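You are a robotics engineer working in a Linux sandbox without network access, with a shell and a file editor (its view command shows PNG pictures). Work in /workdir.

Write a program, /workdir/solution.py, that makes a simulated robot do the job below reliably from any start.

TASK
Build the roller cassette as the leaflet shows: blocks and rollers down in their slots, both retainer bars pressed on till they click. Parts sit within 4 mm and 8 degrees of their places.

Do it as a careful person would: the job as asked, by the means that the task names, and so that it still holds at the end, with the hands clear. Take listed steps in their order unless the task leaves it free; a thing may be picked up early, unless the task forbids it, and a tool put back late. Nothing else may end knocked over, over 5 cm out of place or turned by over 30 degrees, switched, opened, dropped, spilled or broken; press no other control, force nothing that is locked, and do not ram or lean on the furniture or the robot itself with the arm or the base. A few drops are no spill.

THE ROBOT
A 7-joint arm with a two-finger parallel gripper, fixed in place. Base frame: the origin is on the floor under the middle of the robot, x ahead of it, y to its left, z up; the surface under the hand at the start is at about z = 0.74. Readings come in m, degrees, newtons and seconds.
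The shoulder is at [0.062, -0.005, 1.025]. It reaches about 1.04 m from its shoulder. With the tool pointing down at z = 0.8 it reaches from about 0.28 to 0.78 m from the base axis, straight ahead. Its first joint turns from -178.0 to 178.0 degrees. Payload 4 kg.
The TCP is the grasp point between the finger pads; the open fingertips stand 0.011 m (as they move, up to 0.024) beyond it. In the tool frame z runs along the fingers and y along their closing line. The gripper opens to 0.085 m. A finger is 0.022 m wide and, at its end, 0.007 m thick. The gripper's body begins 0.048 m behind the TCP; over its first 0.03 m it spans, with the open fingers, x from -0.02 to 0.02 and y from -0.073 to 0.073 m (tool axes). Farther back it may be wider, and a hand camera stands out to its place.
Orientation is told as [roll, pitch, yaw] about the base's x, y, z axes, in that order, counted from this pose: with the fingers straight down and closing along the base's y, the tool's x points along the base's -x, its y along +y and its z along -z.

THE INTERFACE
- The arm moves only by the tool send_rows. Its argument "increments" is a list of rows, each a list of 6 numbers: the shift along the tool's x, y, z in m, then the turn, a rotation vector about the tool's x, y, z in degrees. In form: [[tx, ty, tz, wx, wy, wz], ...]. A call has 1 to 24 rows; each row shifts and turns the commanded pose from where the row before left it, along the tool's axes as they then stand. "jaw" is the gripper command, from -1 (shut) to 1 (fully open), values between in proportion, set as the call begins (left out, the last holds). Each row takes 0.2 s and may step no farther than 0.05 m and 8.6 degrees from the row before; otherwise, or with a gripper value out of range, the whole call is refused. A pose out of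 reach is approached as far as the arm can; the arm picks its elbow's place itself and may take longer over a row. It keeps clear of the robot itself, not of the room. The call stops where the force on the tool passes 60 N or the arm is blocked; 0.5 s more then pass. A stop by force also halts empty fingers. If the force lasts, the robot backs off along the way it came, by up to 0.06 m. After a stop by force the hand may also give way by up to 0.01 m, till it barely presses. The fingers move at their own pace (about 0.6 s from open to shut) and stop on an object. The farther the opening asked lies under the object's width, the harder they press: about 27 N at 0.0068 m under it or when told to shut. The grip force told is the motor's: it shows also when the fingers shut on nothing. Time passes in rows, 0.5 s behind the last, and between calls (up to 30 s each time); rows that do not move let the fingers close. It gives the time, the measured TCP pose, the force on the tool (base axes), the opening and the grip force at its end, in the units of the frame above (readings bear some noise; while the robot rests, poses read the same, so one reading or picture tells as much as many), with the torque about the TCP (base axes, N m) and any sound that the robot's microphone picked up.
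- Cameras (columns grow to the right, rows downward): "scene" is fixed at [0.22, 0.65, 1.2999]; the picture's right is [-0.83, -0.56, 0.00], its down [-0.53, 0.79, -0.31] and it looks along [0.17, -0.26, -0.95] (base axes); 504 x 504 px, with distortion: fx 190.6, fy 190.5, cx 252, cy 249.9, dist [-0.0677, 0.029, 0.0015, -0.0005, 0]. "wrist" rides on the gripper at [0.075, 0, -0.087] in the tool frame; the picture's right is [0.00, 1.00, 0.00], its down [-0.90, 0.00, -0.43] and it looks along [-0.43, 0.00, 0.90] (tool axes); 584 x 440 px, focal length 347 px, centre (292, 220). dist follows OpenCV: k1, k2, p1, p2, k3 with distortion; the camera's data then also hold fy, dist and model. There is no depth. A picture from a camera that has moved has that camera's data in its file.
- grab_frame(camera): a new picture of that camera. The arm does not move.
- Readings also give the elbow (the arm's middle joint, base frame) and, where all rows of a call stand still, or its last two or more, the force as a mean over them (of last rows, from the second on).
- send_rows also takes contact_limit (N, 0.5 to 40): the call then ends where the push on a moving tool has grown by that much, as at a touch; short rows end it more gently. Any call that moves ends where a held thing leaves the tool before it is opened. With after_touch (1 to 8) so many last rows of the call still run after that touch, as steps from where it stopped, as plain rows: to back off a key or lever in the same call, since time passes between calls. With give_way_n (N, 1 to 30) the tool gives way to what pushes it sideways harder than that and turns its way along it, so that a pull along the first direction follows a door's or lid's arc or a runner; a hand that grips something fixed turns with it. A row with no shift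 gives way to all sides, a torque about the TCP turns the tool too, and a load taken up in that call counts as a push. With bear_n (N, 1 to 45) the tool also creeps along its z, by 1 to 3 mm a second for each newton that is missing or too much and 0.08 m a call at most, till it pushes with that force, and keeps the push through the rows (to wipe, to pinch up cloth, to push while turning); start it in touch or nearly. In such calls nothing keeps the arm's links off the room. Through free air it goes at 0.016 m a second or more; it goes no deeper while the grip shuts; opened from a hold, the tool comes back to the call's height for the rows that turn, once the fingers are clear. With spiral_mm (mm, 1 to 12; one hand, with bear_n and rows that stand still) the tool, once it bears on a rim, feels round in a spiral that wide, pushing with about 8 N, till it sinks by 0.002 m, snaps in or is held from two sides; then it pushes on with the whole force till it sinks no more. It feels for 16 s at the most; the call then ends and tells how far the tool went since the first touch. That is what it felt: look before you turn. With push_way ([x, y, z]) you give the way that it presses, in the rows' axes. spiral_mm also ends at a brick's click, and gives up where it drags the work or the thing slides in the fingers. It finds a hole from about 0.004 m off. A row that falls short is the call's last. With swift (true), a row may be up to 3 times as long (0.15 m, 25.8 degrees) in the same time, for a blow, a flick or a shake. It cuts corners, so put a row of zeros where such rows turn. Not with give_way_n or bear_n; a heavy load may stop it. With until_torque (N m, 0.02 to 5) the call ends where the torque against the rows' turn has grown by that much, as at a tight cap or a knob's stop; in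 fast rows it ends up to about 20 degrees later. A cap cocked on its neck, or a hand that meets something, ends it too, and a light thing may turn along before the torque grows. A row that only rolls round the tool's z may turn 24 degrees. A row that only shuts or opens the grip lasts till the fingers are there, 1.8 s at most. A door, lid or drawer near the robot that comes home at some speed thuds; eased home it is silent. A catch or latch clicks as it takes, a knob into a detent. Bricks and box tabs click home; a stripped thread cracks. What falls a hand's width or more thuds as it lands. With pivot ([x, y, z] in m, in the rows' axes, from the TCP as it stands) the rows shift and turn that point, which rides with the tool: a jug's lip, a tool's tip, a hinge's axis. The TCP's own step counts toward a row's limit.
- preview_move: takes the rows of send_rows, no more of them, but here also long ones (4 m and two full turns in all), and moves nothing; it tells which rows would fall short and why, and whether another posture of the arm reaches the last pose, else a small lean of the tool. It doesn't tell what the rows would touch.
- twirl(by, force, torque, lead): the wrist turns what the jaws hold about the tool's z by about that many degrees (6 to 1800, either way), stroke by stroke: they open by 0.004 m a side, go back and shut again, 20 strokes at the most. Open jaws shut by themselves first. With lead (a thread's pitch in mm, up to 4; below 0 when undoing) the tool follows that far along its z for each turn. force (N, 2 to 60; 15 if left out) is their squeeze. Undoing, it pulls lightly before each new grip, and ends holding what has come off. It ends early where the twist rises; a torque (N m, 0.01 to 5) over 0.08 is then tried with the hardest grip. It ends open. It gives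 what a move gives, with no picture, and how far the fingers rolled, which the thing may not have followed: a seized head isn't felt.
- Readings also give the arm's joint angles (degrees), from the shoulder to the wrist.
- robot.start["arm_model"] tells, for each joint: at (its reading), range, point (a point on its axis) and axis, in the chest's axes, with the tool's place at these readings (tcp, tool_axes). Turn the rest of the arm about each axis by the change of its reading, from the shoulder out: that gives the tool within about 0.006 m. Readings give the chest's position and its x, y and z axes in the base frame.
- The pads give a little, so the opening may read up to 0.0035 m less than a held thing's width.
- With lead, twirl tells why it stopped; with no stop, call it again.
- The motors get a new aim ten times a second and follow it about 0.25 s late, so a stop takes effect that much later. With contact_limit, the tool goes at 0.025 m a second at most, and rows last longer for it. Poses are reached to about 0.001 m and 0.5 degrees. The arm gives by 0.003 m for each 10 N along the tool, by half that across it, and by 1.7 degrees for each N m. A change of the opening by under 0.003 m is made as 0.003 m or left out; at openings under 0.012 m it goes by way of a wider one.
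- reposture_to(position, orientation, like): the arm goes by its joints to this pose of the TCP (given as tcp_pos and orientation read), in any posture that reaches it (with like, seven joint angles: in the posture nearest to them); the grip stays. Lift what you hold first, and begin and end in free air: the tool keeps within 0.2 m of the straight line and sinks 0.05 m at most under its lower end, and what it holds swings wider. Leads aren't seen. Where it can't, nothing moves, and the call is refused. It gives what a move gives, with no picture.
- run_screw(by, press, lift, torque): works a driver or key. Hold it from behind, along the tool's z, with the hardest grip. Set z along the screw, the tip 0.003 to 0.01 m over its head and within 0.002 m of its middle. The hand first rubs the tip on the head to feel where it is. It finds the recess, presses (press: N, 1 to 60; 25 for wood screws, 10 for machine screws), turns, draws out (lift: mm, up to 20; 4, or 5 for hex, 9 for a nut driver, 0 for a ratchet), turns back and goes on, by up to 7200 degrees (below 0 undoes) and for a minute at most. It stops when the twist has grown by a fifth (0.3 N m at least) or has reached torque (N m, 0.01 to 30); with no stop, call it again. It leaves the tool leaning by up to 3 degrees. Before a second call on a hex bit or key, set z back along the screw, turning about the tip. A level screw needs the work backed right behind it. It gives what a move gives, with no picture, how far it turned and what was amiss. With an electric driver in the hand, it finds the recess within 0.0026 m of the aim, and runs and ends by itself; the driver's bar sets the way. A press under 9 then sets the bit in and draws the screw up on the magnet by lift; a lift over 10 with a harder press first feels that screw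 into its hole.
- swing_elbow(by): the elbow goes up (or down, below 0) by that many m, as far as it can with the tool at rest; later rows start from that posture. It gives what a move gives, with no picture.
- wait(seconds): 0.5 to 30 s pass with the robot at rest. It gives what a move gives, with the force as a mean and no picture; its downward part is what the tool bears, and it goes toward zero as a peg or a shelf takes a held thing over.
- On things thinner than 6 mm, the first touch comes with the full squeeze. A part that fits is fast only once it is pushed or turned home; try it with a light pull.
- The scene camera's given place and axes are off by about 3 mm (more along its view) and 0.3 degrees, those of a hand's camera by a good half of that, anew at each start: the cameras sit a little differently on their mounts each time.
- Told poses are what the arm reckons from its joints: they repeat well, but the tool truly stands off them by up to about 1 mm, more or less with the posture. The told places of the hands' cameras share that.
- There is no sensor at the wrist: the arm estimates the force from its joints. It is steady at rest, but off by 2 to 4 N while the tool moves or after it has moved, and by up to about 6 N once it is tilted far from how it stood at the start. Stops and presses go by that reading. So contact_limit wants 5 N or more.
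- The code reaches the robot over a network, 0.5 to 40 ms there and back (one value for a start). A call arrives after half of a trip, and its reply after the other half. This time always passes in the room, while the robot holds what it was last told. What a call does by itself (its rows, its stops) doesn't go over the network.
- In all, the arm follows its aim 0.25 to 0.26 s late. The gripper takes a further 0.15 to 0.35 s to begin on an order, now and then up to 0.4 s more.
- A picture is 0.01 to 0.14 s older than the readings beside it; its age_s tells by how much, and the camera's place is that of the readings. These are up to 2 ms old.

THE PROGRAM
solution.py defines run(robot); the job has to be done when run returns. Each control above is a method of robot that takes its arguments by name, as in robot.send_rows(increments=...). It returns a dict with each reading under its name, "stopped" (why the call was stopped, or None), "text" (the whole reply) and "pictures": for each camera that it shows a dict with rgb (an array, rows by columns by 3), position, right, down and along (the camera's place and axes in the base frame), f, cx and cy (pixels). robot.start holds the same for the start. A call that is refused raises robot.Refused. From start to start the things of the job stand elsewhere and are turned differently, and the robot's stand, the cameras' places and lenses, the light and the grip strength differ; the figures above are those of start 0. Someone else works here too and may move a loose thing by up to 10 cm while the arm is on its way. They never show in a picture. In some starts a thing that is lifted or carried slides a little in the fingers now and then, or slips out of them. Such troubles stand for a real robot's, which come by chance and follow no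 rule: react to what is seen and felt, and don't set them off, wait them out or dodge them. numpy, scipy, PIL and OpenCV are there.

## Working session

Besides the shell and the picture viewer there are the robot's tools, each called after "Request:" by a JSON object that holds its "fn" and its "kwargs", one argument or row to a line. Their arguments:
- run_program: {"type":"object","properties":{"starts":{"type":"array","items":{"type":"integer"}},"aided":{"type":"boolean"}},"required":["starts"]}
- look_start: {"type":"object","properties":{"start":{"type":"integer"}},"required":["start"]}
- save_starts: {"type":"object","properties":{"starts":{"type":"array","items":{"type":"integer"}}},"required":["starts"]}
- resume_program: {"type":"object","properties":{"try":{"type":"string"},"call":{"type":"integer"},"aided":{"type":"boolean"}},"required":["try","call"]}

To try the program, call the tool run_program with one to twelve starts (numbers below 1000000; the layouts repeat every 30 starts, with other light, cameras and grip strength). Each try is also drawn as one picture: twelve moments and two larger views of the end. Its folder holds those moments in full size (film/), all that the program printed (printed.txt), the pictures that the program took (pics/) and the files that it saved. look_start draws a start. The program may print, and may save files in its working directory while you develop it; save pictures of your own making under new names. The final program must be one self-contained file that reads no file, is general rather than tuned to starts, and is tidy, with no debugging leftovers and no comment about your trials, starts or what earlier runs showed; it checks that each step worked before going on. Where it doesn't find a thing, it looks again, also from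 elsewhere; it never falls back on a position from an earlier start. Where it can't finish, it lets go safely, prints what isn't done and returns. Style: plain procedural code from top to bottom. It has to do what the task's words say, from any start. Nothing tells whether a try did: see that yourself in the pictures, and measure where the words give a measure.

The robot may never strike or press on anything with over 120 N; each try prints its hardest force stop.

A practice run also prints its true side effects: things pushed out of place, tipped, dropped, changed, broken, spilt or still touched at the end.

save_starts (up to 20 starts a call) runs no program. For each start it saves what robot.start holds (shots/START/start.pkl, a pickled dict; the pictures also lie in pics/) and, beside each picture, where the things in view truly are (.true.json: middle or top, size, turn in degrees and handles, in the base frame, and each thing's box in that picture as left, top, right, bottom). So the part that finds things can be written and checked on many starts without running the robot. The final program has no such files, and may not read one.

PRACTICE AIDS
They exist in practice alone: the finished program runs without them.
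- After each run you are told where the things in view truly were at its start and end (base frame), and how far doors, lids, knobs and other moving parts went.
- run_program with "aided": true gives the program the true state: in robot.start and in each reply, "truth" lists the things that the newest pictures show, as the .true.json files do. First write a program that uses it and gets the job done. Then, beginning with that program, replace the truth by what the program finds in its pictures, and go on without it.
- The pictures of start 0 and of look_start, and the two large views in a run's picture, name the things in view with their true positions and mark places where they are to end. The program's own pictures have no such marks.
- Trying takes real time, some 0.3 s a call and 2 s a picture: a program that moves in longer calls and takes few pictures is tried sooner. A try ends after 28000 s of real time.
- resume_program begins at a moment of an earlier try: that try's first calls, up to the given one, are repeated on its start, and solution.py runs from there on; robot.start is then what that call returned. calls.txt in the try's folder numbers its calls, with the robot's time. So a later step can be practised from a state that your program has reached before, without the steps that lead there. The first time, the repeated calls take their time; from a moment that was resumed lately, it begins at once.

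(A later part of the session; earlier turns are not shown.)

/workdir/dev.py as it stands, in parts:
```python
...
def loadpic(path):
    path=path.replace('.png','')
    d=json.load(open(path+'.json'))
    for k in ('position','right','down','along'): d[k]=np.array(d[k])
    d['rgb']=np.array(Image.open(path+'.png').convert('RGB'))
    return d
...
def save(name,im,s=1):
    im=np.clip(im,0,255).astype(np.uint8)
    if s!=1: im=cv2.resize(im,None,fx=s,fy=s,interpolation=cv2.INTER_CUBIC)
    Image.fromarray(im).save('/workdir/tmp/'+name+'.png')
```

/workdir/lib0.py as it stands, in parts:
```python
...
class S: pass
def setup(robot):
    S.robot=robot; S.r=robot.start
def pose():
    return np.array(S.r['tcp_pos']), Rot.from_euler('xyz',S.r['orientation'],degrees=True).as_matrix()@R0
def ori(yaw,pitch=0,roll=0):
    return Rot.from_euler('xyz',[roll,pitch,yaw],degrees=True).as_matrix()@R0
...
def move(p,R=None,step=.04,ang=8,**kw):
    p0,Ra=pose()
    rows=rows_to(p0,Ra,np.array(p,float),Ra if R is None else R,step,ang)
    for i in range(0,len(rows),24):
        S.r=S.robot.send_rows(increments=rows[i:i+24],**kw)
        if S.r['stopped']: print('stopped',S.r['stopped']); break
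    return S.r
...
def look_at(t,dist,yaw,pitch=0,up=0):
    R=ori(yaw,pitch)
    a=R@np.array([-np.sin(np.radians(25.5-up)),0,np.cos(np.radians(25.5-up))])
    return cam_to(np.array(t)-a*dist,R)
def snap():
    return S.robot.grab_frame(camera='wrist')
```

View /workdir/tmp/b.png

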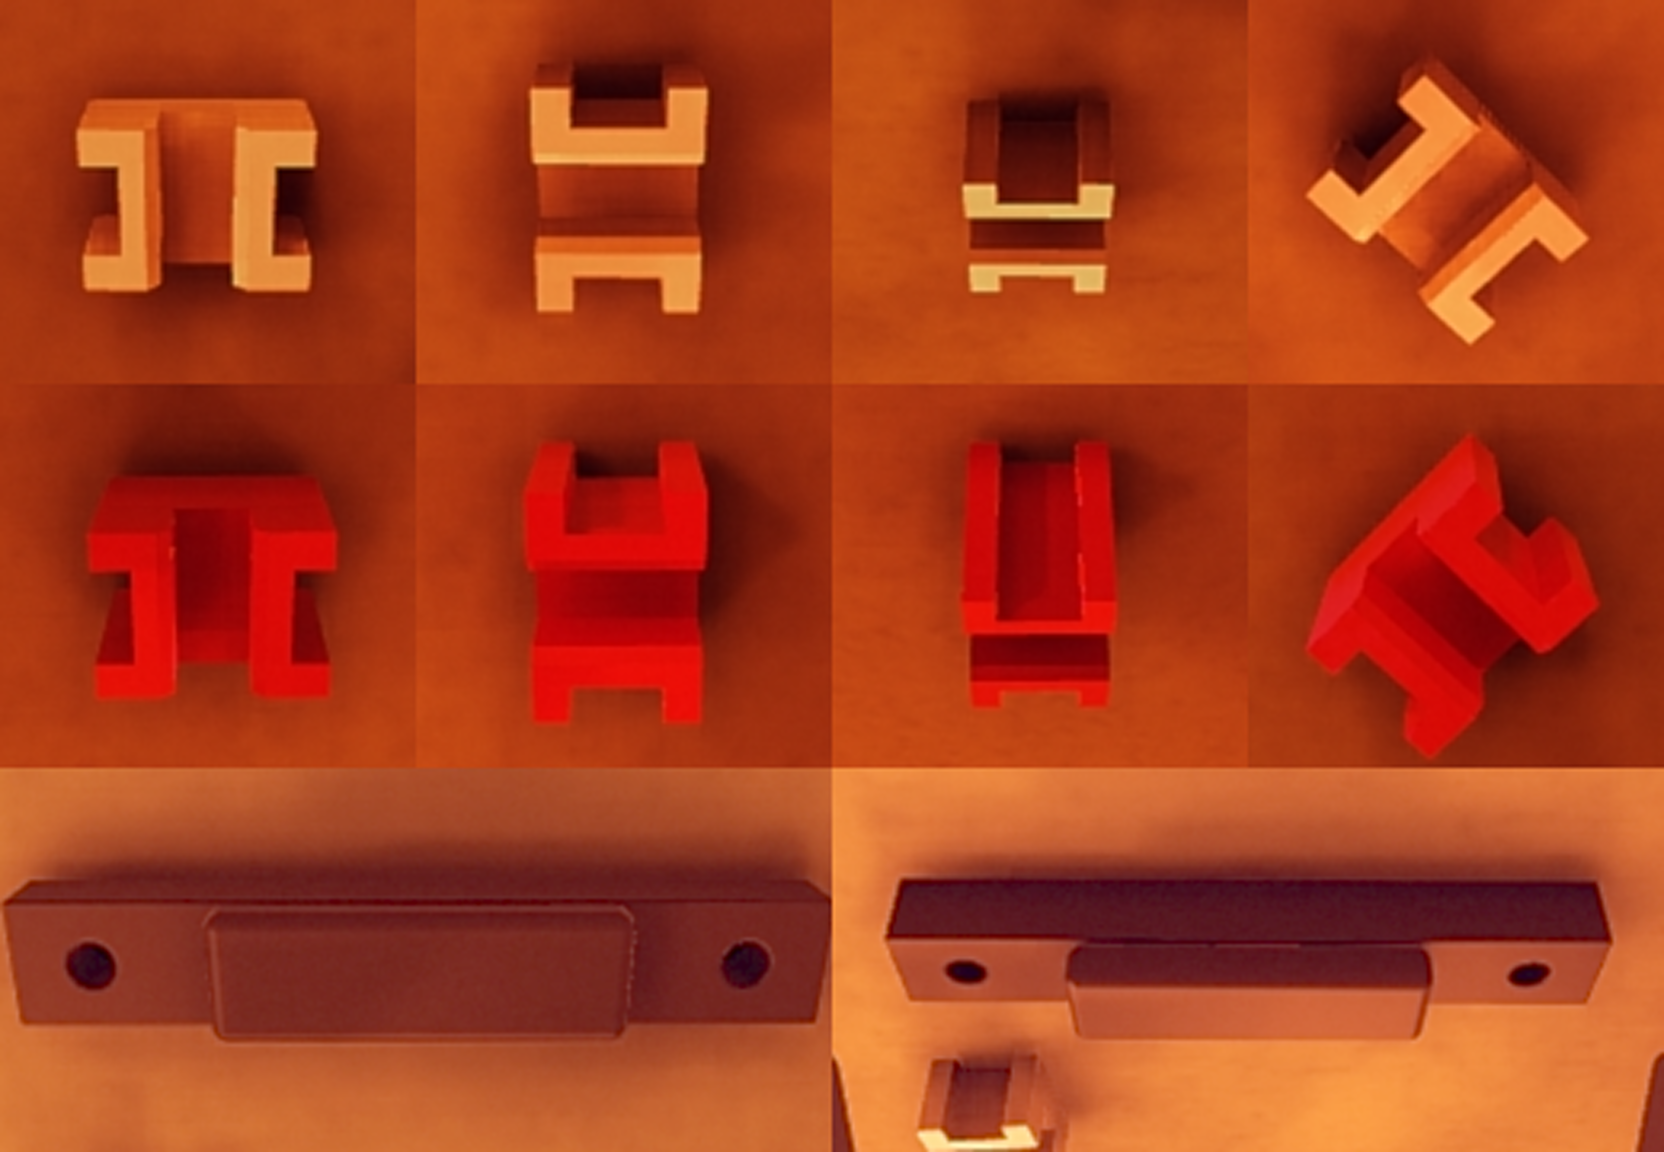

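View /workdir/tmp/a.png

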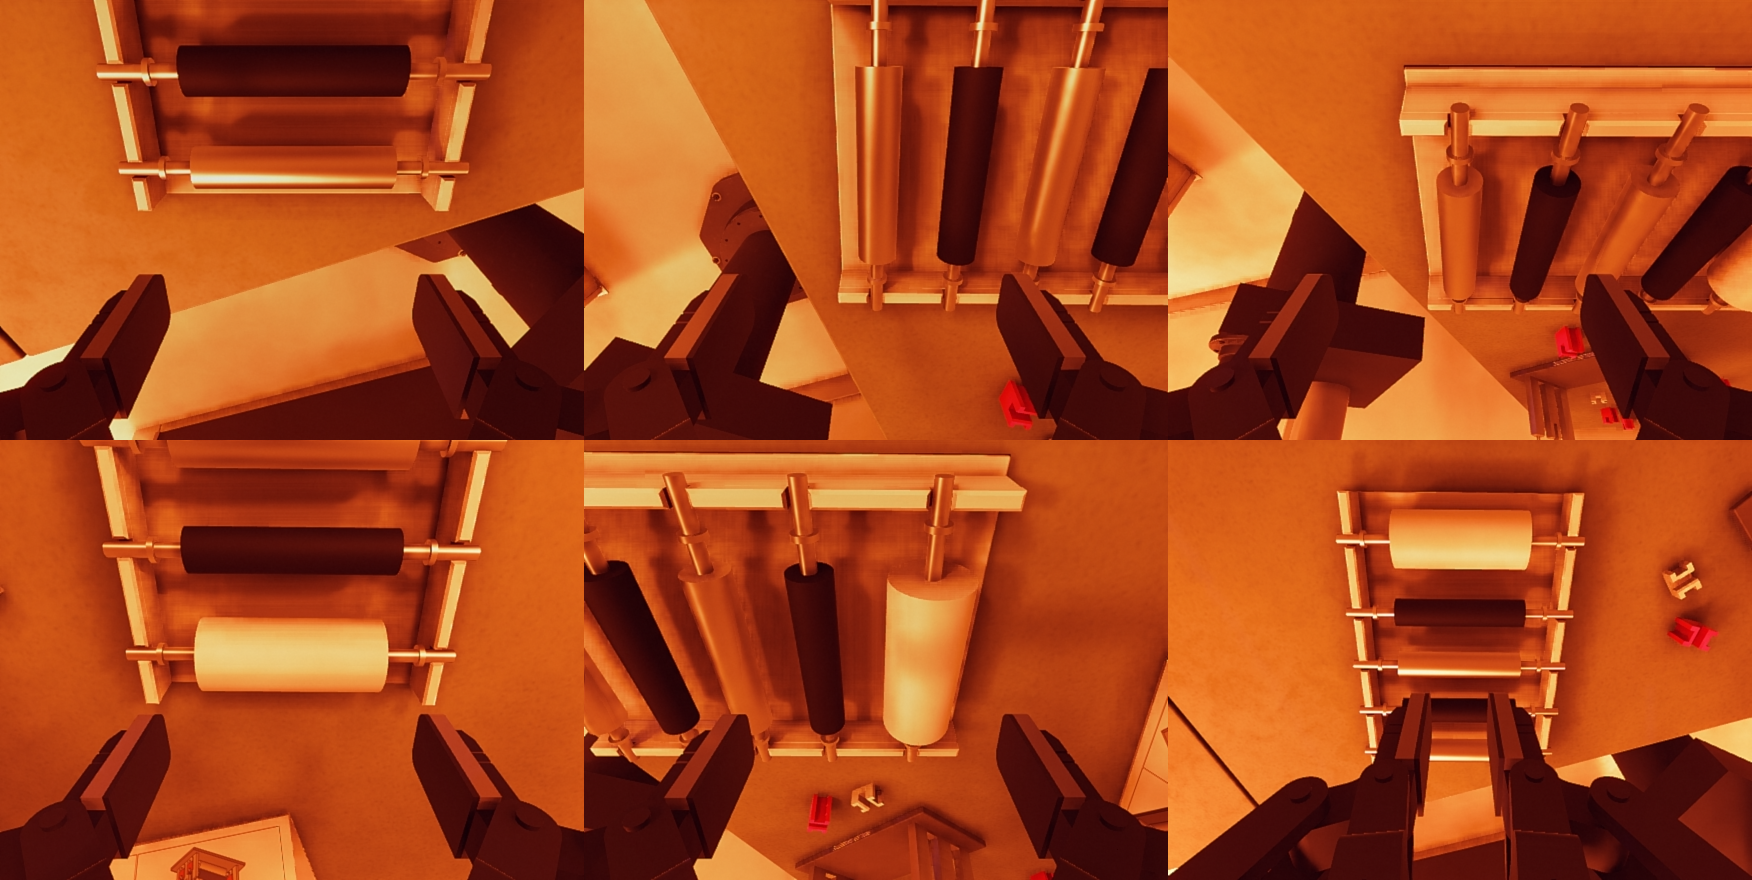

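```bash
cd /workdir; cat > geo.py <<'E'
from dev import *
from scipy.spatial.transform import Rotation as Rot
from scipy.optimize import least_squares
from scipy.ndimage import map_coordinates, gaussian_filter
EDG=[(0,1),(1,2),(2,3),(3,0),(4,5),(5,6),(6,7),(7,4),(0,4),(1,5),(2,6),(3,7)]
FAC=[(0,1,2),(4,5,6),(0,1,5),(1,2,6),(2,3,7),(3,0,4)]
def hexa(x,y,z,xt=None,yt=None):
    xt=x if xt is None else xt; yt=y if yt is None else yt
    return np.array([[x[0],y[0],z[0]],[x[1],y[0],z[0]],[x[1],y[1],z[0]],[x[0],y[1],z[0]],[xt[0],yt[0],z[1]],[xt[1],yt[0],z[1]],[xt[1],yt[1],z[1]],[xt[0],yt[1],z[1]]],float)/1000
def planes(V):
    out=[]
    for a,b,c in FAC:
        n=np.cross(V[b]-V[a],V[c]-V[a]); n/=np.linalg.norm(n)
        if n@(V.mean(0)-V[a])>0: n=-n
        out.append([*n,n@V[a]])
    return np.array(out)
def inside(PL,P,eps=1e-7):
    return ((np.einsum('kfj,nj->nkf',PL[...,:3],P)-PL[...,3])<eps).all(2).any(1)
def samples(parts,step=.0015):
    PL=np.array([planes(V) for V in parts]); idx=[]
    for k,V in enumerate(parts):
        for a,b in EDG:
            L=np.linalg.norm(V[b]-V[a]); n=int(max(0,L-.001)/step+.5)
            for t in (.0005+(np.arange(n)+.5)/max(n,1)*(L-.001))/L: idx.append((k,a,b,t))
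    idx=np.array(idx); P,T=pts(parts,idx)
    U=np.cross(T,[.31,.57,.76]); U/=np.linalg.norm(U,axis=1)[:,None]; W=np.cross(T,U)
    cnt=sum(inside(PL,P+1e-4*(U*np.cos(a)+W*np.sin(a))).astype(int) for a in np.arange(24)*np.pi/12)
    keep=(abs(cnt-12)>1)&(cnt<23)
    return idx[keep],PL
def pts(parts,idx):
    V=np.array(parts); k,a,b=idx[:,:3].T.astype(int); t=idx[:,3:]
    T=V[k,b]-V[k,a]
    return V[k,a]+T*t, T/np.linalg.norm(T,axis=1)[:,None]
def hidden(PL,P,C,eps=5e-5):
    D=C-P; num=PL[...,3]-eps-np.einsum('kfj,nj->nkf',PL[...,:3],P); den=np.einsum('kfj,nj->nkf',PL[...,:3],D)
    den=np.where(abs(den)<1e-12,1e-12,den); t=num/den
    t0=np.where(den<0,t,0).max(2).clip(0); t1=np.where(den>0,t,1).min(2)
    return (t0<t1).any(1)
def camRC(p,cal=np.zeros(6)):
    R=np.array([p['right'],p['down'],p['along']]).T; u,s,v=np.linalg.svd(R); R=u@v
    return R@Rot.from_rotvec(cal[3:6]).as_matrix(), p['position']+R@cal[:3]
def prj(p,R,C,P,df=0,dc=0):
    Q=(P-C)@R
    return Q[:,:2]/Q[:,2:]*(p['f']+df)+[p['cx']+dc,p['cy']+dc]
def measure(im,uv,n,rad,thr=6):
    s=np.arange(-rad-1,rad+1.01,.5); t=np.stack([-n[:,1],n[:,0]],1)
    prof=0
    for k in (-1,0,1):
        q=uv[:,None]+s[None,:,None]*n[:,None]+k*t[:,None]
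        prof=prof+cv2.remap(im,q[...,0].astype(np.float32),q[...,1].astype(np.float32),cv2.INTER_CUBIC,borderMode=cv2.BORDER_REPLICATE)/3
    g=np.linalg.norm(prof[:,2:]-prof[:,:-2],axis=2); s=s[1:-1]
    pk=(g[:,1:-1]>=g[:,:-2])&(g[:,1:-1]>g[:,2:])
    sc=pk*np.sqrt(g[:,1:-1])*np.exp(-.5*(s[1:-1]/(.6*rad))**2); j=sc.argmax(1)+1; i=np.arange(len(j))
    a,b,c=g[i,j-1],g[i,j],g[i,j+1]
    off=s[j]+.25*(a-c)/np.minimum(a-2*b+c,-1e-6)
    return off,np.where(sc.max(1)>0,b,0)
def Rz(a): return Rot.from_euler('z',a).as_matrix()
def fingmask(uv):
    return ~((uv[:,1]>265)&(abs(uv[:,0]-292)>112))&(uv[:,0]>6)&(uv[:,0]<578)&(uv[:,1]>6)&(uv[:,1]<434)
def bundle(build,g0,pics,pose0,cal0,free_cal=True,rads=(6,4,3,2,2,1.5,1.5),view_sig=.0003,dc=-.5,show=None,free_dc=False):
    names=list(g0); g=np.array([g0[k] for k in names],float); ng=len(g); nv=len(pics)
    x=np.r_[g,pose0,cal0,0,dc,np.zeros(3*nv)]; x0=x.copy()
    ims=[gaussian_filter(p['rgb'].astype(np.float32),(.6,.6,0)) for p in pics]
    def world(x,idx):
        P,T=pts(build(dict(zip(names,x[:ng]))),idx); o=x[ng:ng+4]; R=Rz(o[3])
        return P@R.T+o[:3],T@R.T
    def cam(x,i):
        R,C=camRC(pics[i],x[ng+4:ng+10]); return R,C+x[ng+12+3*i:ng+15+3*i]
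    for rad in rads:
        parts=build(dict(zip(names,x[:ng]))); idx,PL=samples(parts); Pw,Tw=world(x,idx); P,_=pts(parts,idx); obs=[]
        for i,p in enumerate(pics):
            R,C=cam(x,i); o=x[ng:ng+4]
            uv=prj(p,R,C,Pw,*x[ng+10:ng+12]); d=prj(p,R,C,Pw+Tw*1e-4,*x[ng+10:ng+12])-uv; d/=np.linalg.norm(d,axis=1)[:,None]; n=np.stack([-d[:,1],d[:,0]],1)
            ok=np.where(~hidden(PL,P,Rz(o[3]).T@(C-o[:3]))&fingmask(uv)&((Pw-C)@R[:,2]>.03))[0]
            off,st=measure(ims[i],uv[ok],n[ok],rad); w=np.clip((st-4)/15,0,1)
            obs.append((ok,uv[ok]+off[:,None]*n[ok],n[ok],w))
        def res(x):
            Pw,_=world(x,idx); r=[]
            for i,(ok,m,n,w) in enumerate(obs):
                r.append(((prj(pics[i],*cam(x,i),Pw[ok],*x[ng+10:ng+12])-m)*n).sum(1)*w)
            return np.concatenate(r)
        sig=np.r_[np.full(ng,3),.01,.01,.002,.1,[.003 if free_cal else 1e-6]*3,[.005 if free_cal else 1e-6]*3,1e-3,1 if free_dc else 1e-3,np.full(3*nv,view_sig)]
        for it in range(2):
            r=res(x); J=np.stack([(res(x+np.eye(len(x))[k]*sig[k]*1e-3)-r)/1e-3 for k in range(len(x))],1)
            w=1/(1+(r/(.25*rad))**2)/1.5**2
            H=J.T@(J*w[:,None])+np.eye(len(x)); x=x-sig*np.linalg.solve(H,J.T@(w*r)+(x-x0)/sig)
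    r=res(x); sd=np.sqrt(np.diag(np.linalg.inv(H)))*sig
    print('rms',np.sqrt(np.mean(r[r!=0]**2)),len(r)); print({k:round(float(v),2) for k,v in zip(names,x)})
    print('pose',x[ng:ng+3].round(5),np.degrees(x[ng+3]).round(2),'cal mm',(x[ng+4:ng+7]*1e3).round(2),'deg',np.degrees(x[ng+7:ng+10]).round(3),'dc',x[ng+11].round(2))
    if show is not None:
        out=[]
        for i in show:
            Pw,_=world(x,idx); uv=prj(pics[i],*cam(x,i),Pw[obs[i][0]],*x[ng+10:ng+12]); im=cv2.resize(pics[i]['rgb'],None,fx=4,fy=4,interpolation=cv2.INTER_CUBIC)
            for q in uv: cv2.circle(im,(int((q[0]+.5)*4),int((q[1]+.5)*4)),1,(0,255,255),-1)
            lo=(uv.min(0)*4-20).astype(int).clip(0); hi=(uv.max(0)*4+20).astype(int); out.append(im[lo[1]:hi[1],lo[0]:hi[0]])
        h=max(o.shape[0] for o in out); save('a',np.hstack([np.pad(o,((0,h-o.shape[0]),(0,0),(0,0))) for o in out]))
    return x[ng+4:ng+10],x[ng+12:].reshape(-1,3)
E
cat > f1.py <<'E'
from geo import *
def frame(g):
    P=[hexa((-g['bx'],g['bx']),(-g['by'],g['by']),(0,g['bz']))]
    c=g['c'];h=g['h']
    for s in (-1,1):
        x=(s*g['wx']-g['t']/2,s*g['wx']+g['t']/2); xt=(x[0]+c,x[1]-c)
        P.append(hexa(x,(-g['y1'],g['y1']),(g['bz'],g['z1'])))
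        for q in (-1,1):
            for a,b,z0,zt in ((g['y2'],g['y3'],g['bz'],g['zt']),(g['y0'],g['y1'],g['z1'],g['zm'])):
                y=sorted((q*a,q*b)); P+= [hexa(x,y,(z0,zt-h)),hexa(x,y,(zt-h,zt),xt,(y[0]+c,y[1]-c))]
            P.append(hexa(x,sorted((q*g['y1'],q*g['y2'])),(g['bz'],g['z0'])))
    return P
G=dict(bx=110,by=60,bz=8,wx=85,t=10,y0=4.3,y1=11.5,y2=28.5,y3=48,z0=12,z1=66,zt=85,zm=85,c=1.5,h=1.5)
if __name__=='__main__':
  pics=[loadpic(f) for f in sorted(glob.glob('runs/005_start27/pics/*wrist.png'))[1:]]
  cal,v=bundle(frame,G,pics,[.398,.301,.74,np.radians(-110)],np.zeros(6),rads=(10,8,6,4,3,2,2,1.5,1.5),show=[9,4],free_dc=True)
  print((v*1e3).round(2))
E
time python3 f1.py
```

```text
rms 0.3399937203959405 34444
{'bx': 109.89, 'by': 59.76, 'bz': 7.49, 'wx': 84.96, 't': 10.12, 'y0': 4.36, 'y1': 11.99, 'y2': 29.95, 'y3': 49.96, 'z0': 12.34, 'z1': 64.3, 'zt': 82.43, 'zm': 82.45, 'c': -0.02, 'h': 0.02}
pose [0.39751 0.30043 0.73979] -110.37 cal mm [ 0.17 -0.69  2.01] deg [-0.158  0.082  0.067] dc -0.19
[[-0.11  0.18  0.01]
 [-0.21 -0.15 -0.01]
 [-0.04 -0.1   0.19]
 [ 0.29  0.02 -0.06]
 [ 0.2   0.07  0.11]
 [-0.03  0.06  0.21]
 [-0.03 -0.01 -0.28]
 [-0.01 -0.11 -0.01]
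 [ 0.03  0.09 -0.01]
 [-0.08 -0.14  0.01]
 [ 0.03  0.23 -0.11]
 [ 0.16 -0.13  0.06]
 [-0.01  0.   -0.21]
 [-0.06  0.25  0.08]
 [-0.19  0.03 -0.3 ]
 [-0.27 -0.24 -0.12]
 [ 0.33  0.18  0.23]
 [ 0.02  0.01 -0.18]
 [-0.   -0.11 -0.04]
 [ 0.13  0.02  0.2 ]
 [-0.2  -0.06 -0.11]
 [ 0.06 -0.    0.32]
 [-0.01 -0.11  0.  ]]
real	0m21.098s
user	0m22.300s
sys	0m0.799s
```

View /workdir/tmp/a.png

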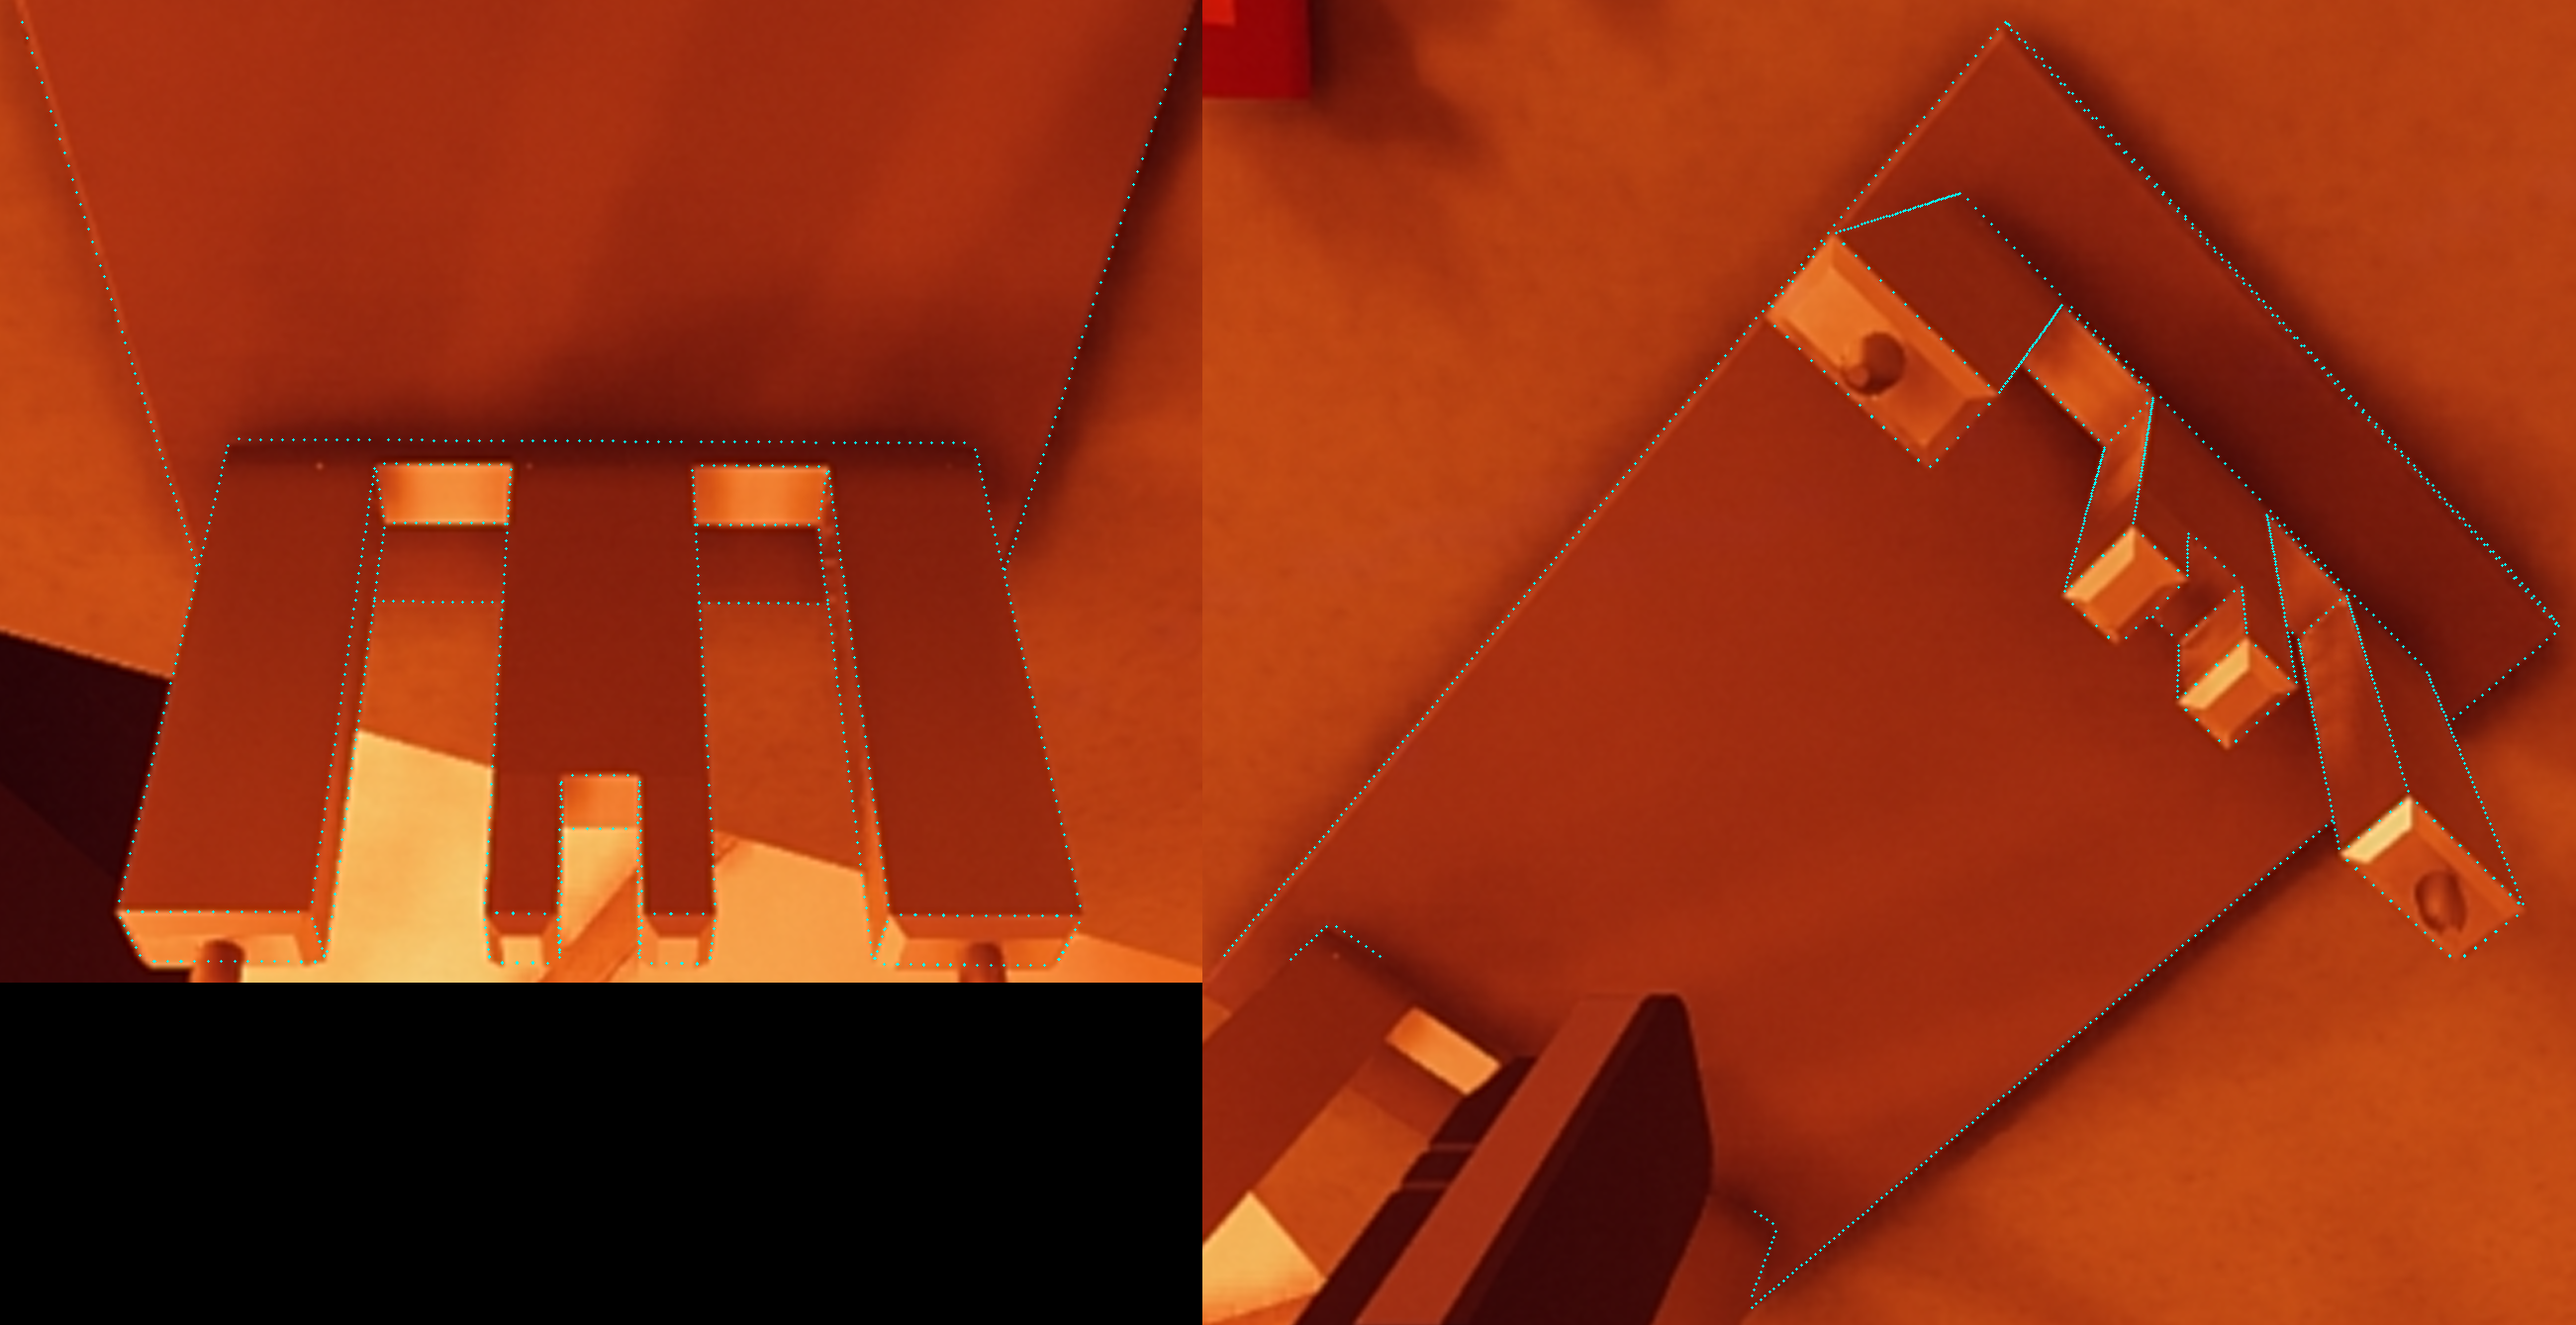

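```bash
cd /workdir; cat > f2.py <<'E'
from f1 import *
G=dict(bx=110,by=60,bz=8,wx=85,t=10,y0=4.4,y1=12,y2=30,y3=50,z0=12,z1=64,zt=85,zm=85,c=1.5,h=2.8)
pics=[loadpic(f) for f in sorted(glob.glob('runs/005_start27/pics/*wrist.png'))[1:]]
cal=np.r_[np.array([.17,-.69,2.01])/1e3,np.radians([-.158,.082,.067])]
for dc in (0,-.5):
  cal,v=bundle(frame,G,pics,[.39751,.30043,.7398,np.radians(-110.37)],cal,rads=(2,1.5,1.5,1.5,1.5),dc=dc)
def block(g):
    P=[]; H=g['H']; c=g['c']; h=g['h']
    for x,Y in (((-g['x1'],-g['x0']),g['y2']),((-g['x0'],g['x0']),g['y1']),((g['x0'],g['x1']),g['y2'])):
        P.append(hexa(x,(-Y,Y),(0,g['f'])))
        for q in (-1,1):
            y=sorted((q*g['y0'],q*Y)); yt=sorted((q*(g['y0']+c),q*Y))
            P+=[hexa(x,y,(g['f'],H-h)),hexa(x,y,(H-h,H),x,yt)]
    return P
def bar(g):
    return [hexa((-g['x'],g['x']),(-g['y'],g['y']),(0,g['z'])),hexa((-g['x2'],g['x2']),(-g['y2'],g['y2']),(g['z'],g['H']))]
pics=[loadpic(f) for f in sorted(glob.glob('runs/006_start27/pics/*wrist.png'))[1:]]
bundle(block,dict(H=15,x0=5.5,x1=9.5,y0=4.4,y1=8.5,y2=13,f=6,c=1.3,h=2),pics[0:4],[.52,.171,.74,np.radians(-45)],cal,False,rads=(4,3,2,1.5,1.5,1.5),show=[0,1,2,3])
os.rename('tmp/a.png','tmp/a1.png')
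bundle(block,dict(H=27,x0=5.5,x1=9.5,y0=4.4,y1=8.5,y2=13,f=16,c=1.3,h=2),pics[4:8],[.63,.081,.74,np.radians(-2)],cal,False,rads=(4,3,2,1.5,1.5,1.5),show=[0,1,2,3])
os.rename('tmp/a.png','tmp/a2.png')
bundle(bar,dict(x=8,y=50,z=10,x2=7,y2=25,H=18),pics[8:12],[.59,.17,.74,np.radians(-141)],cal,False,rads=(6,4,3,2,1.5,1.5,1.5),show=[1,2])
ims=[np.array(Image.open(f'tmp/{n}.png')) for n in ('a1','a2','a')]; ims[2]=cv2.resize(ims[2],None,fx=.6,fy=.6); w=max(i.shape[1] for i in ims)
save('a',np.vstack([np.pad(i,((0,0),(0,w-i.shape[1]),(0,0))) for i in ims]))
E
time python3 f2.py
```

```text
rms 0.34521118757514346 34199
{'bx': 109.94, 'by': 59.77, 'bz': 6.85, 'wx': 84.96, 't': 10.11, 'y0': 4.35, 'y1': 12.0, 'y2': 29.95, 'y3': 49.98, 'z0': 11.77, 'z1': 63.72, 'zt': 83.93, 'zm': 83.93, 'c': 1.8, 'h': 2.09}
pose [0.39752 0.30043 0.74022] -110.37 cal mm [ 0.17 -0.77  2.11] deg [-0.188  0.11   0.066] dc -0.0
rms 0.34407634353876865 34197
{'bx': 109.97, 'by': 59.81, 'bz': 6.83, 'wx': 84.97, 't': 10.12, 'y0': 4.35, 'y1': 12.0, 'y2': 29.96, 'y3': 49.99, 'z0': 11.79, 'z1': 63.74, 'zt': 83.93, 'zm': 83.94, 'c': 1.8, 'h': 2.09}
pose [0.39752 0.30043 0.74023] -110.37 cal mm [ 0.14 -0.79  2.12] deg [-0.12   0.043  0.061] dc -0.5
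rms 0.4043687198131259 772
{'H': 14.33, 'x0': 5.23, 'x1': 9.39, 'y0': 4.26, 'y1': 8.61, 'y2': 12.92, 'f': 5.68, 'c': 1.53, 'h': 1.51}
pose [0.52007 0.17053 0.7395 ] -45.16 cal mm [ 0.14 -0.79  2.12] deg [-0.12   0.043  0.061] dc -0.5
rms 0.36082263412801685 866
{'H': 26.65, 'x0': 5.25, 'x1': 9.48, 'y0': 4.32, 'y1': 8.71, 'y2': 13.05, 'f': 16.07, 'c': 0.5, 'h': 2.29}
pose [0.63017 0.08084 0.73827] -1.81 cal mm [ 0.14 -0.79  2.12] deg [-0.12   0.043  0.061] dc -0.5
rms 0.41877768688009637 1186
{'x': 7.68, 'y': 49.81, 'z': 10.91, 'x2': 7.27, 'y2': 24.47, 'H': 18.25}
pose [0.58999 0.16929 0.73789] -140.98 cal mm [ 0.14 -0.79  2.12] deg [-0.12   0.043  0.061] dc -0.5
real	0m24.436s
user	0m26.734s
sys	0m0.772s
```

View /workdir/tmp/a.png

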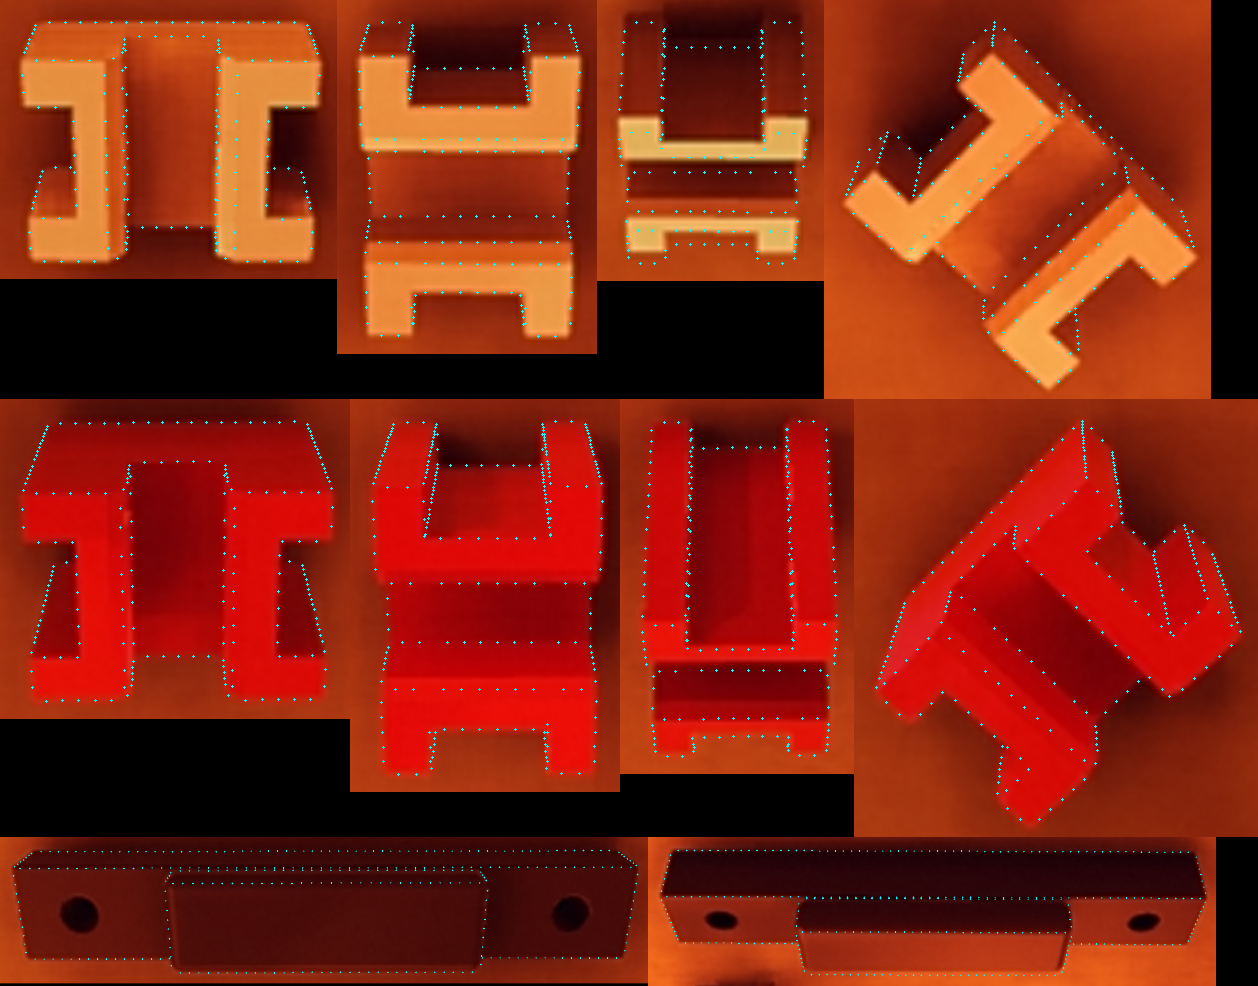

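```bash
cd /workdir; cat lib0.py > solution.py; cat >> solution.py <<'E'
def turn_to(yaw_now,yaw,p):
    n=max(1,int(np.ceil(abs(yaw-yaw_now)/120))); p0=pose()[0]
    for k in range(1,n+1): move(p0+(p-p0)*k/n,ori(yaw_now+(yaw-yaw_now)*k/n))
def still(n=2):
    S.r=S.robot.send_rows(increments=[[0]*6]*n)
def pr(t): print(t,S.r['tcp_pos'],S.r['orientation'],S.r['contact_force'],S.r['time_s'])
def run(robot):
    setup(robot)
    P=np.array([.5,.0,.95]); R=ori(-90)
    move(P,R); pr('moved')
    for k in range(3): still(1); pr('still')
    S.r=robot.wait(seconds=1); pr('wait')
    for k in range(3): move(P,R); pr('again')
    for k in range(3): move(pose()[0]+[.0003,0,0]); pr('+.3mm')
    move(P,R); still(); move(P,R); pr('back')
    for k in range(4):
        S.r=robot.send_rows(increments=[[0,0,.005,0,0,0]]*4); pr('down20')
    for k in range(2):
        S.r=robot.send_rows(increments=[[0,0,.02,0,0,0]],contact_limit=6); pr('down20 cl')
    S.r=robot.send_rows(increments=[[0,0,-.04,0,0,0]]*3+[[0]*6]*2); pr('up')
    r=robot.preview_move(increments=[[0,0.5,0,0,0,0]]); print({k:v for k,v in r.items() if k!='pictures'})
    r=robot.preview_move(increments=[[0,0.1,0,0,0,0]]); print({k:v for k,v in r.items() if k!='pictures'})
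    y=-90
    for name,f,yaws,d in (('low',[0.52, 0.171, 0.747],(-45,-135,-180),.135),('tall',[0.63, 0.081, 0.753],(-182,-92,-47),.135),('bar',[0.59, 0.17, 0.749],(-51,-141,-186),.14),
         ('metal',[0.11, 0.545, 0.77],(-155,-65,25),.2),('adh',[0.22, 0.595, 0.77],(25,-65,-110,-155),.2)):
        f=np.array(f)
        for yaw in yaws:
            turn_to(y,yaw,f+[0,0,.2]); y=yaw
            r=look_at(f,d,yaw,0,up=8); still(); snap()
            if yaw==yaws[1] and name!='adh':
                r=look_at(f,d+.02,yaw,-20,up=-4); still(); snap()
            move(pose()[0]+[0,0,.1])
    move([.4,.1,1.0])
    for j in (1,0,-.4,-.55,-1):
        r=robot.send_rows(increments=[[0]*6]*4,jaw=j); print(j,r['finger_gap'],r['grip_force'],r['time_s']); snap()
    print(r.keys())
E
```

```text
(no output)
```

Request:
{"fn": "run_program", "kwargs": {
  "starts": [27]
}}

```text
start 27: the program ran to its end; ended at 142 s after 126 calls; force stops 0; side effects: none; picture: runs/007_start27/film.png
truly, at the start (base frame, m): cassette frame middle [0.398, 0.301, 0.787], turned -110.0 degrees; low bearing block middle [0.741, 0.261, 0.747], turned -103.0 degrees; low bearing block middle [0.317, 0.423, 0.747], turned 152.0 degrees; low bearing block middle [0.52, 0.171, 0.747], turned -45.0 degrees; low bearing block middle [0.663, 0.231, 0.747], turned -162.0 degrees; tall bearing block middle [0.281, 0.385, 0.753], turned -168.0 degrees; tall bearing block middle [0.63, 0.081, 0.753], turned -2.0 degrees; tall bearing block middle [0.637, 0.32, 0.753], turned -4.0 degrees; tall bearing block middle [0.72, 0.041, 0.753], turned 34.0 degrees; metal roller middle [0.074, 0.529, 0.77], turned -65.0 degrees; rubber roller middle [0.12, 0.55, 0.77], turned -65.0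 degrees; metal roller middle [0.165, 0.571, 0.77], turned -65.0 degrees; rubber roller middle [0.21, 0.592, 0.77], turned -65.0 degrees; adhesive roll middle [0.265, 0.617, 0.77], turned -65.0 degrees; retainer bar middle [0.59, 0.17, 0.749], turned -141.0 degrees; retainer bar middle [0.729, 0.153, 0.749], turned -12.0 degrees
truly, at the end (base frame, m): cassette frame middle [0.398, 0.301, 0.787], turned -110.0 degrees; low bearing block middle [0.741, 0.261, 0.747], turned -103.0 degrees; low bearing block middle [0.317, 0.423, 0.747], turned 152.0 degrees; low bearing block middle [0.52, 0.171, 0.747], turned -45.0 degrees; low bearing block middle [0.663, 0.231, 0.747], turned -162.0 degrees; tall bearing block middle [0.281, 0.385, 0.753], turned -168.0 degrees; tall bearing block middle [0.63, 0.081, 0.753], turned -2.0 degrees; tall bearing block middle [0.637, 0.32, 0.753], turned -4.0 degrees; tall bearing block middle [0.72, 0.041, 0.753], turned 34.0 degrees; metal roller middle [0.074, 0.529, 0.77], turned -65.0 degrees; rubber roller middle [0.12, 0.55, 0.77], turned -65.0 degrees; metal roller middle [0.165, 0.571, 0.77], turned -65.0 degrees; rubber roller middle [0.21, 0.592, 0.77], turned -65.0 degrees; adhesive roll middle [0.265, 0.617, 0.77], turned -65.0 degrees; retainer bar middle [0.59, 0.17, 0.749], turned -141.0 degrees; retainer bar middle [0.729, 0.153, 0.749], turned -12.0 degrees
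moved [0.5002, 0.0001, 0.9498] [-0.2, 0.0, -90.0] [-1.2, -0.1, -0.4] 3.1
still [0.5001, 0.0002, 0.9499] [-0.1, 0.0, -89.9] [-1.1, 0.0, -0.5] 3.8
still [0.5002, 0.0002, 0.9499] [-0.1, 0.0, -89.9] [-1.2, -0.1, -0.6] 4.5
still [0.5002, 0.0002, 0.9499] [-0.1, 0.0, -89.9] [-1.2, -0.1, -0.6] 5.3
wait [0.5001, 0.0002, 0.9499] [-0.1, 0.0, -89.9] [-1.1, -0.1, -0.7] 6.8
again [0.5002, 0.0002, 0.9499] [-0.1, 0.0, -89.9] [-1.1, 0.0, -0.6] 7.5
again [0.5002, 0.0002, 0.9499] [-0.1, 0.0, -89.9] [-1.1, -0.1, -0.6] 8.2
again [0.5001, 0.0003, 0.9498] [0.4, 0.1, -90.4] [-0.1, 0.3, -1.3] 9.0
+.3mm [0.5001, 0.0002, 0.9499] [0.4, 0.1, -90.4] [-0.2, 0.4, -1.3] 9.7
+.3mm [0.5001, 0.0002, 0.9499] [0.4, 0.1, -90.4] [-0.1, 0.2, -1.3] 10.4
+.3mm [0.5, 0.0002, 0.9499] [0.4, 0.1, -90.4] [-0.1, 0.3, -1.3] 11.2
back [0.5001, 0.0005, 0.9496] [-0.1, 0.0, -89.9] [0.2, 0.7, -0.2] 13.5
down20 [0.5005, 0.0, 0.9296] [-0.1, 0.0, -89.9] [-0.1, -0.3, -0.6] 14.9
down20 [0.5003, 0.0006, 0.9098] [-0.1, 0.0, -89.9] [1.1, 0.7, 0.7] 16.2
down20 [0.5002, 0.0002, 0.8901] [-0.1, 0.0, -89.9] [-0.2, -0.2, 0.3] 17.5
down20 [0.5008, 0.0004, 0.8697] [-0.2, 0.0, -89.9] [1.0, 0.7, 0.4] 18.9
down20 cl [0.4999, -0.0003, 0.8501] [-0.1, 0.0, -89.9] [0.9, 0.5, -0.5] 20.2
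down20 cl [0.5, -0.0004, 0.8301] [-0.1, 0.0, -89.9] [-0.8, -0.2, -0.9] 21.5
up [0.5009, 0.0003, 0.9505] [-0.1, 0.0, -89.9] [-0.5, 1.3, -1.0] 23.0
{'stopped': None, 'text': 'would fall short: row 1 (row 1: joint 4 at its end (1 is at the shoulder); short by 0.242 m and 0.0 degrees; no clear posture reaches the last pose from here)', 'would fall short': 'row 1 (row 1: joint 4 at its end (1 is at the shoulder); short by 0.242 m and 0.0 degrees; no clear posture reaches the last pose from here)'}
{'stopped': None, 'text': 'every row is in reach', 'every row is in reach': ''}
1 0.085 0.1 134.2
0 0.0433 0.1 136.2
-0.4 0.0261 0.0 137.9
-0.55 0.0191 0.1 139.7
-1 0.0 32.4 141.5
dict_keys(['stopped', 'text', 'time_s', 'tcp_pos', 'orientation', 'contact_force', 'mean force', 'torque', 'finger_gap', 'grip_force', 'joint angles', 'elbow', "joints allow a turn about the tool's z of", 'chest position', 'chest axes', 'pictures'])
```

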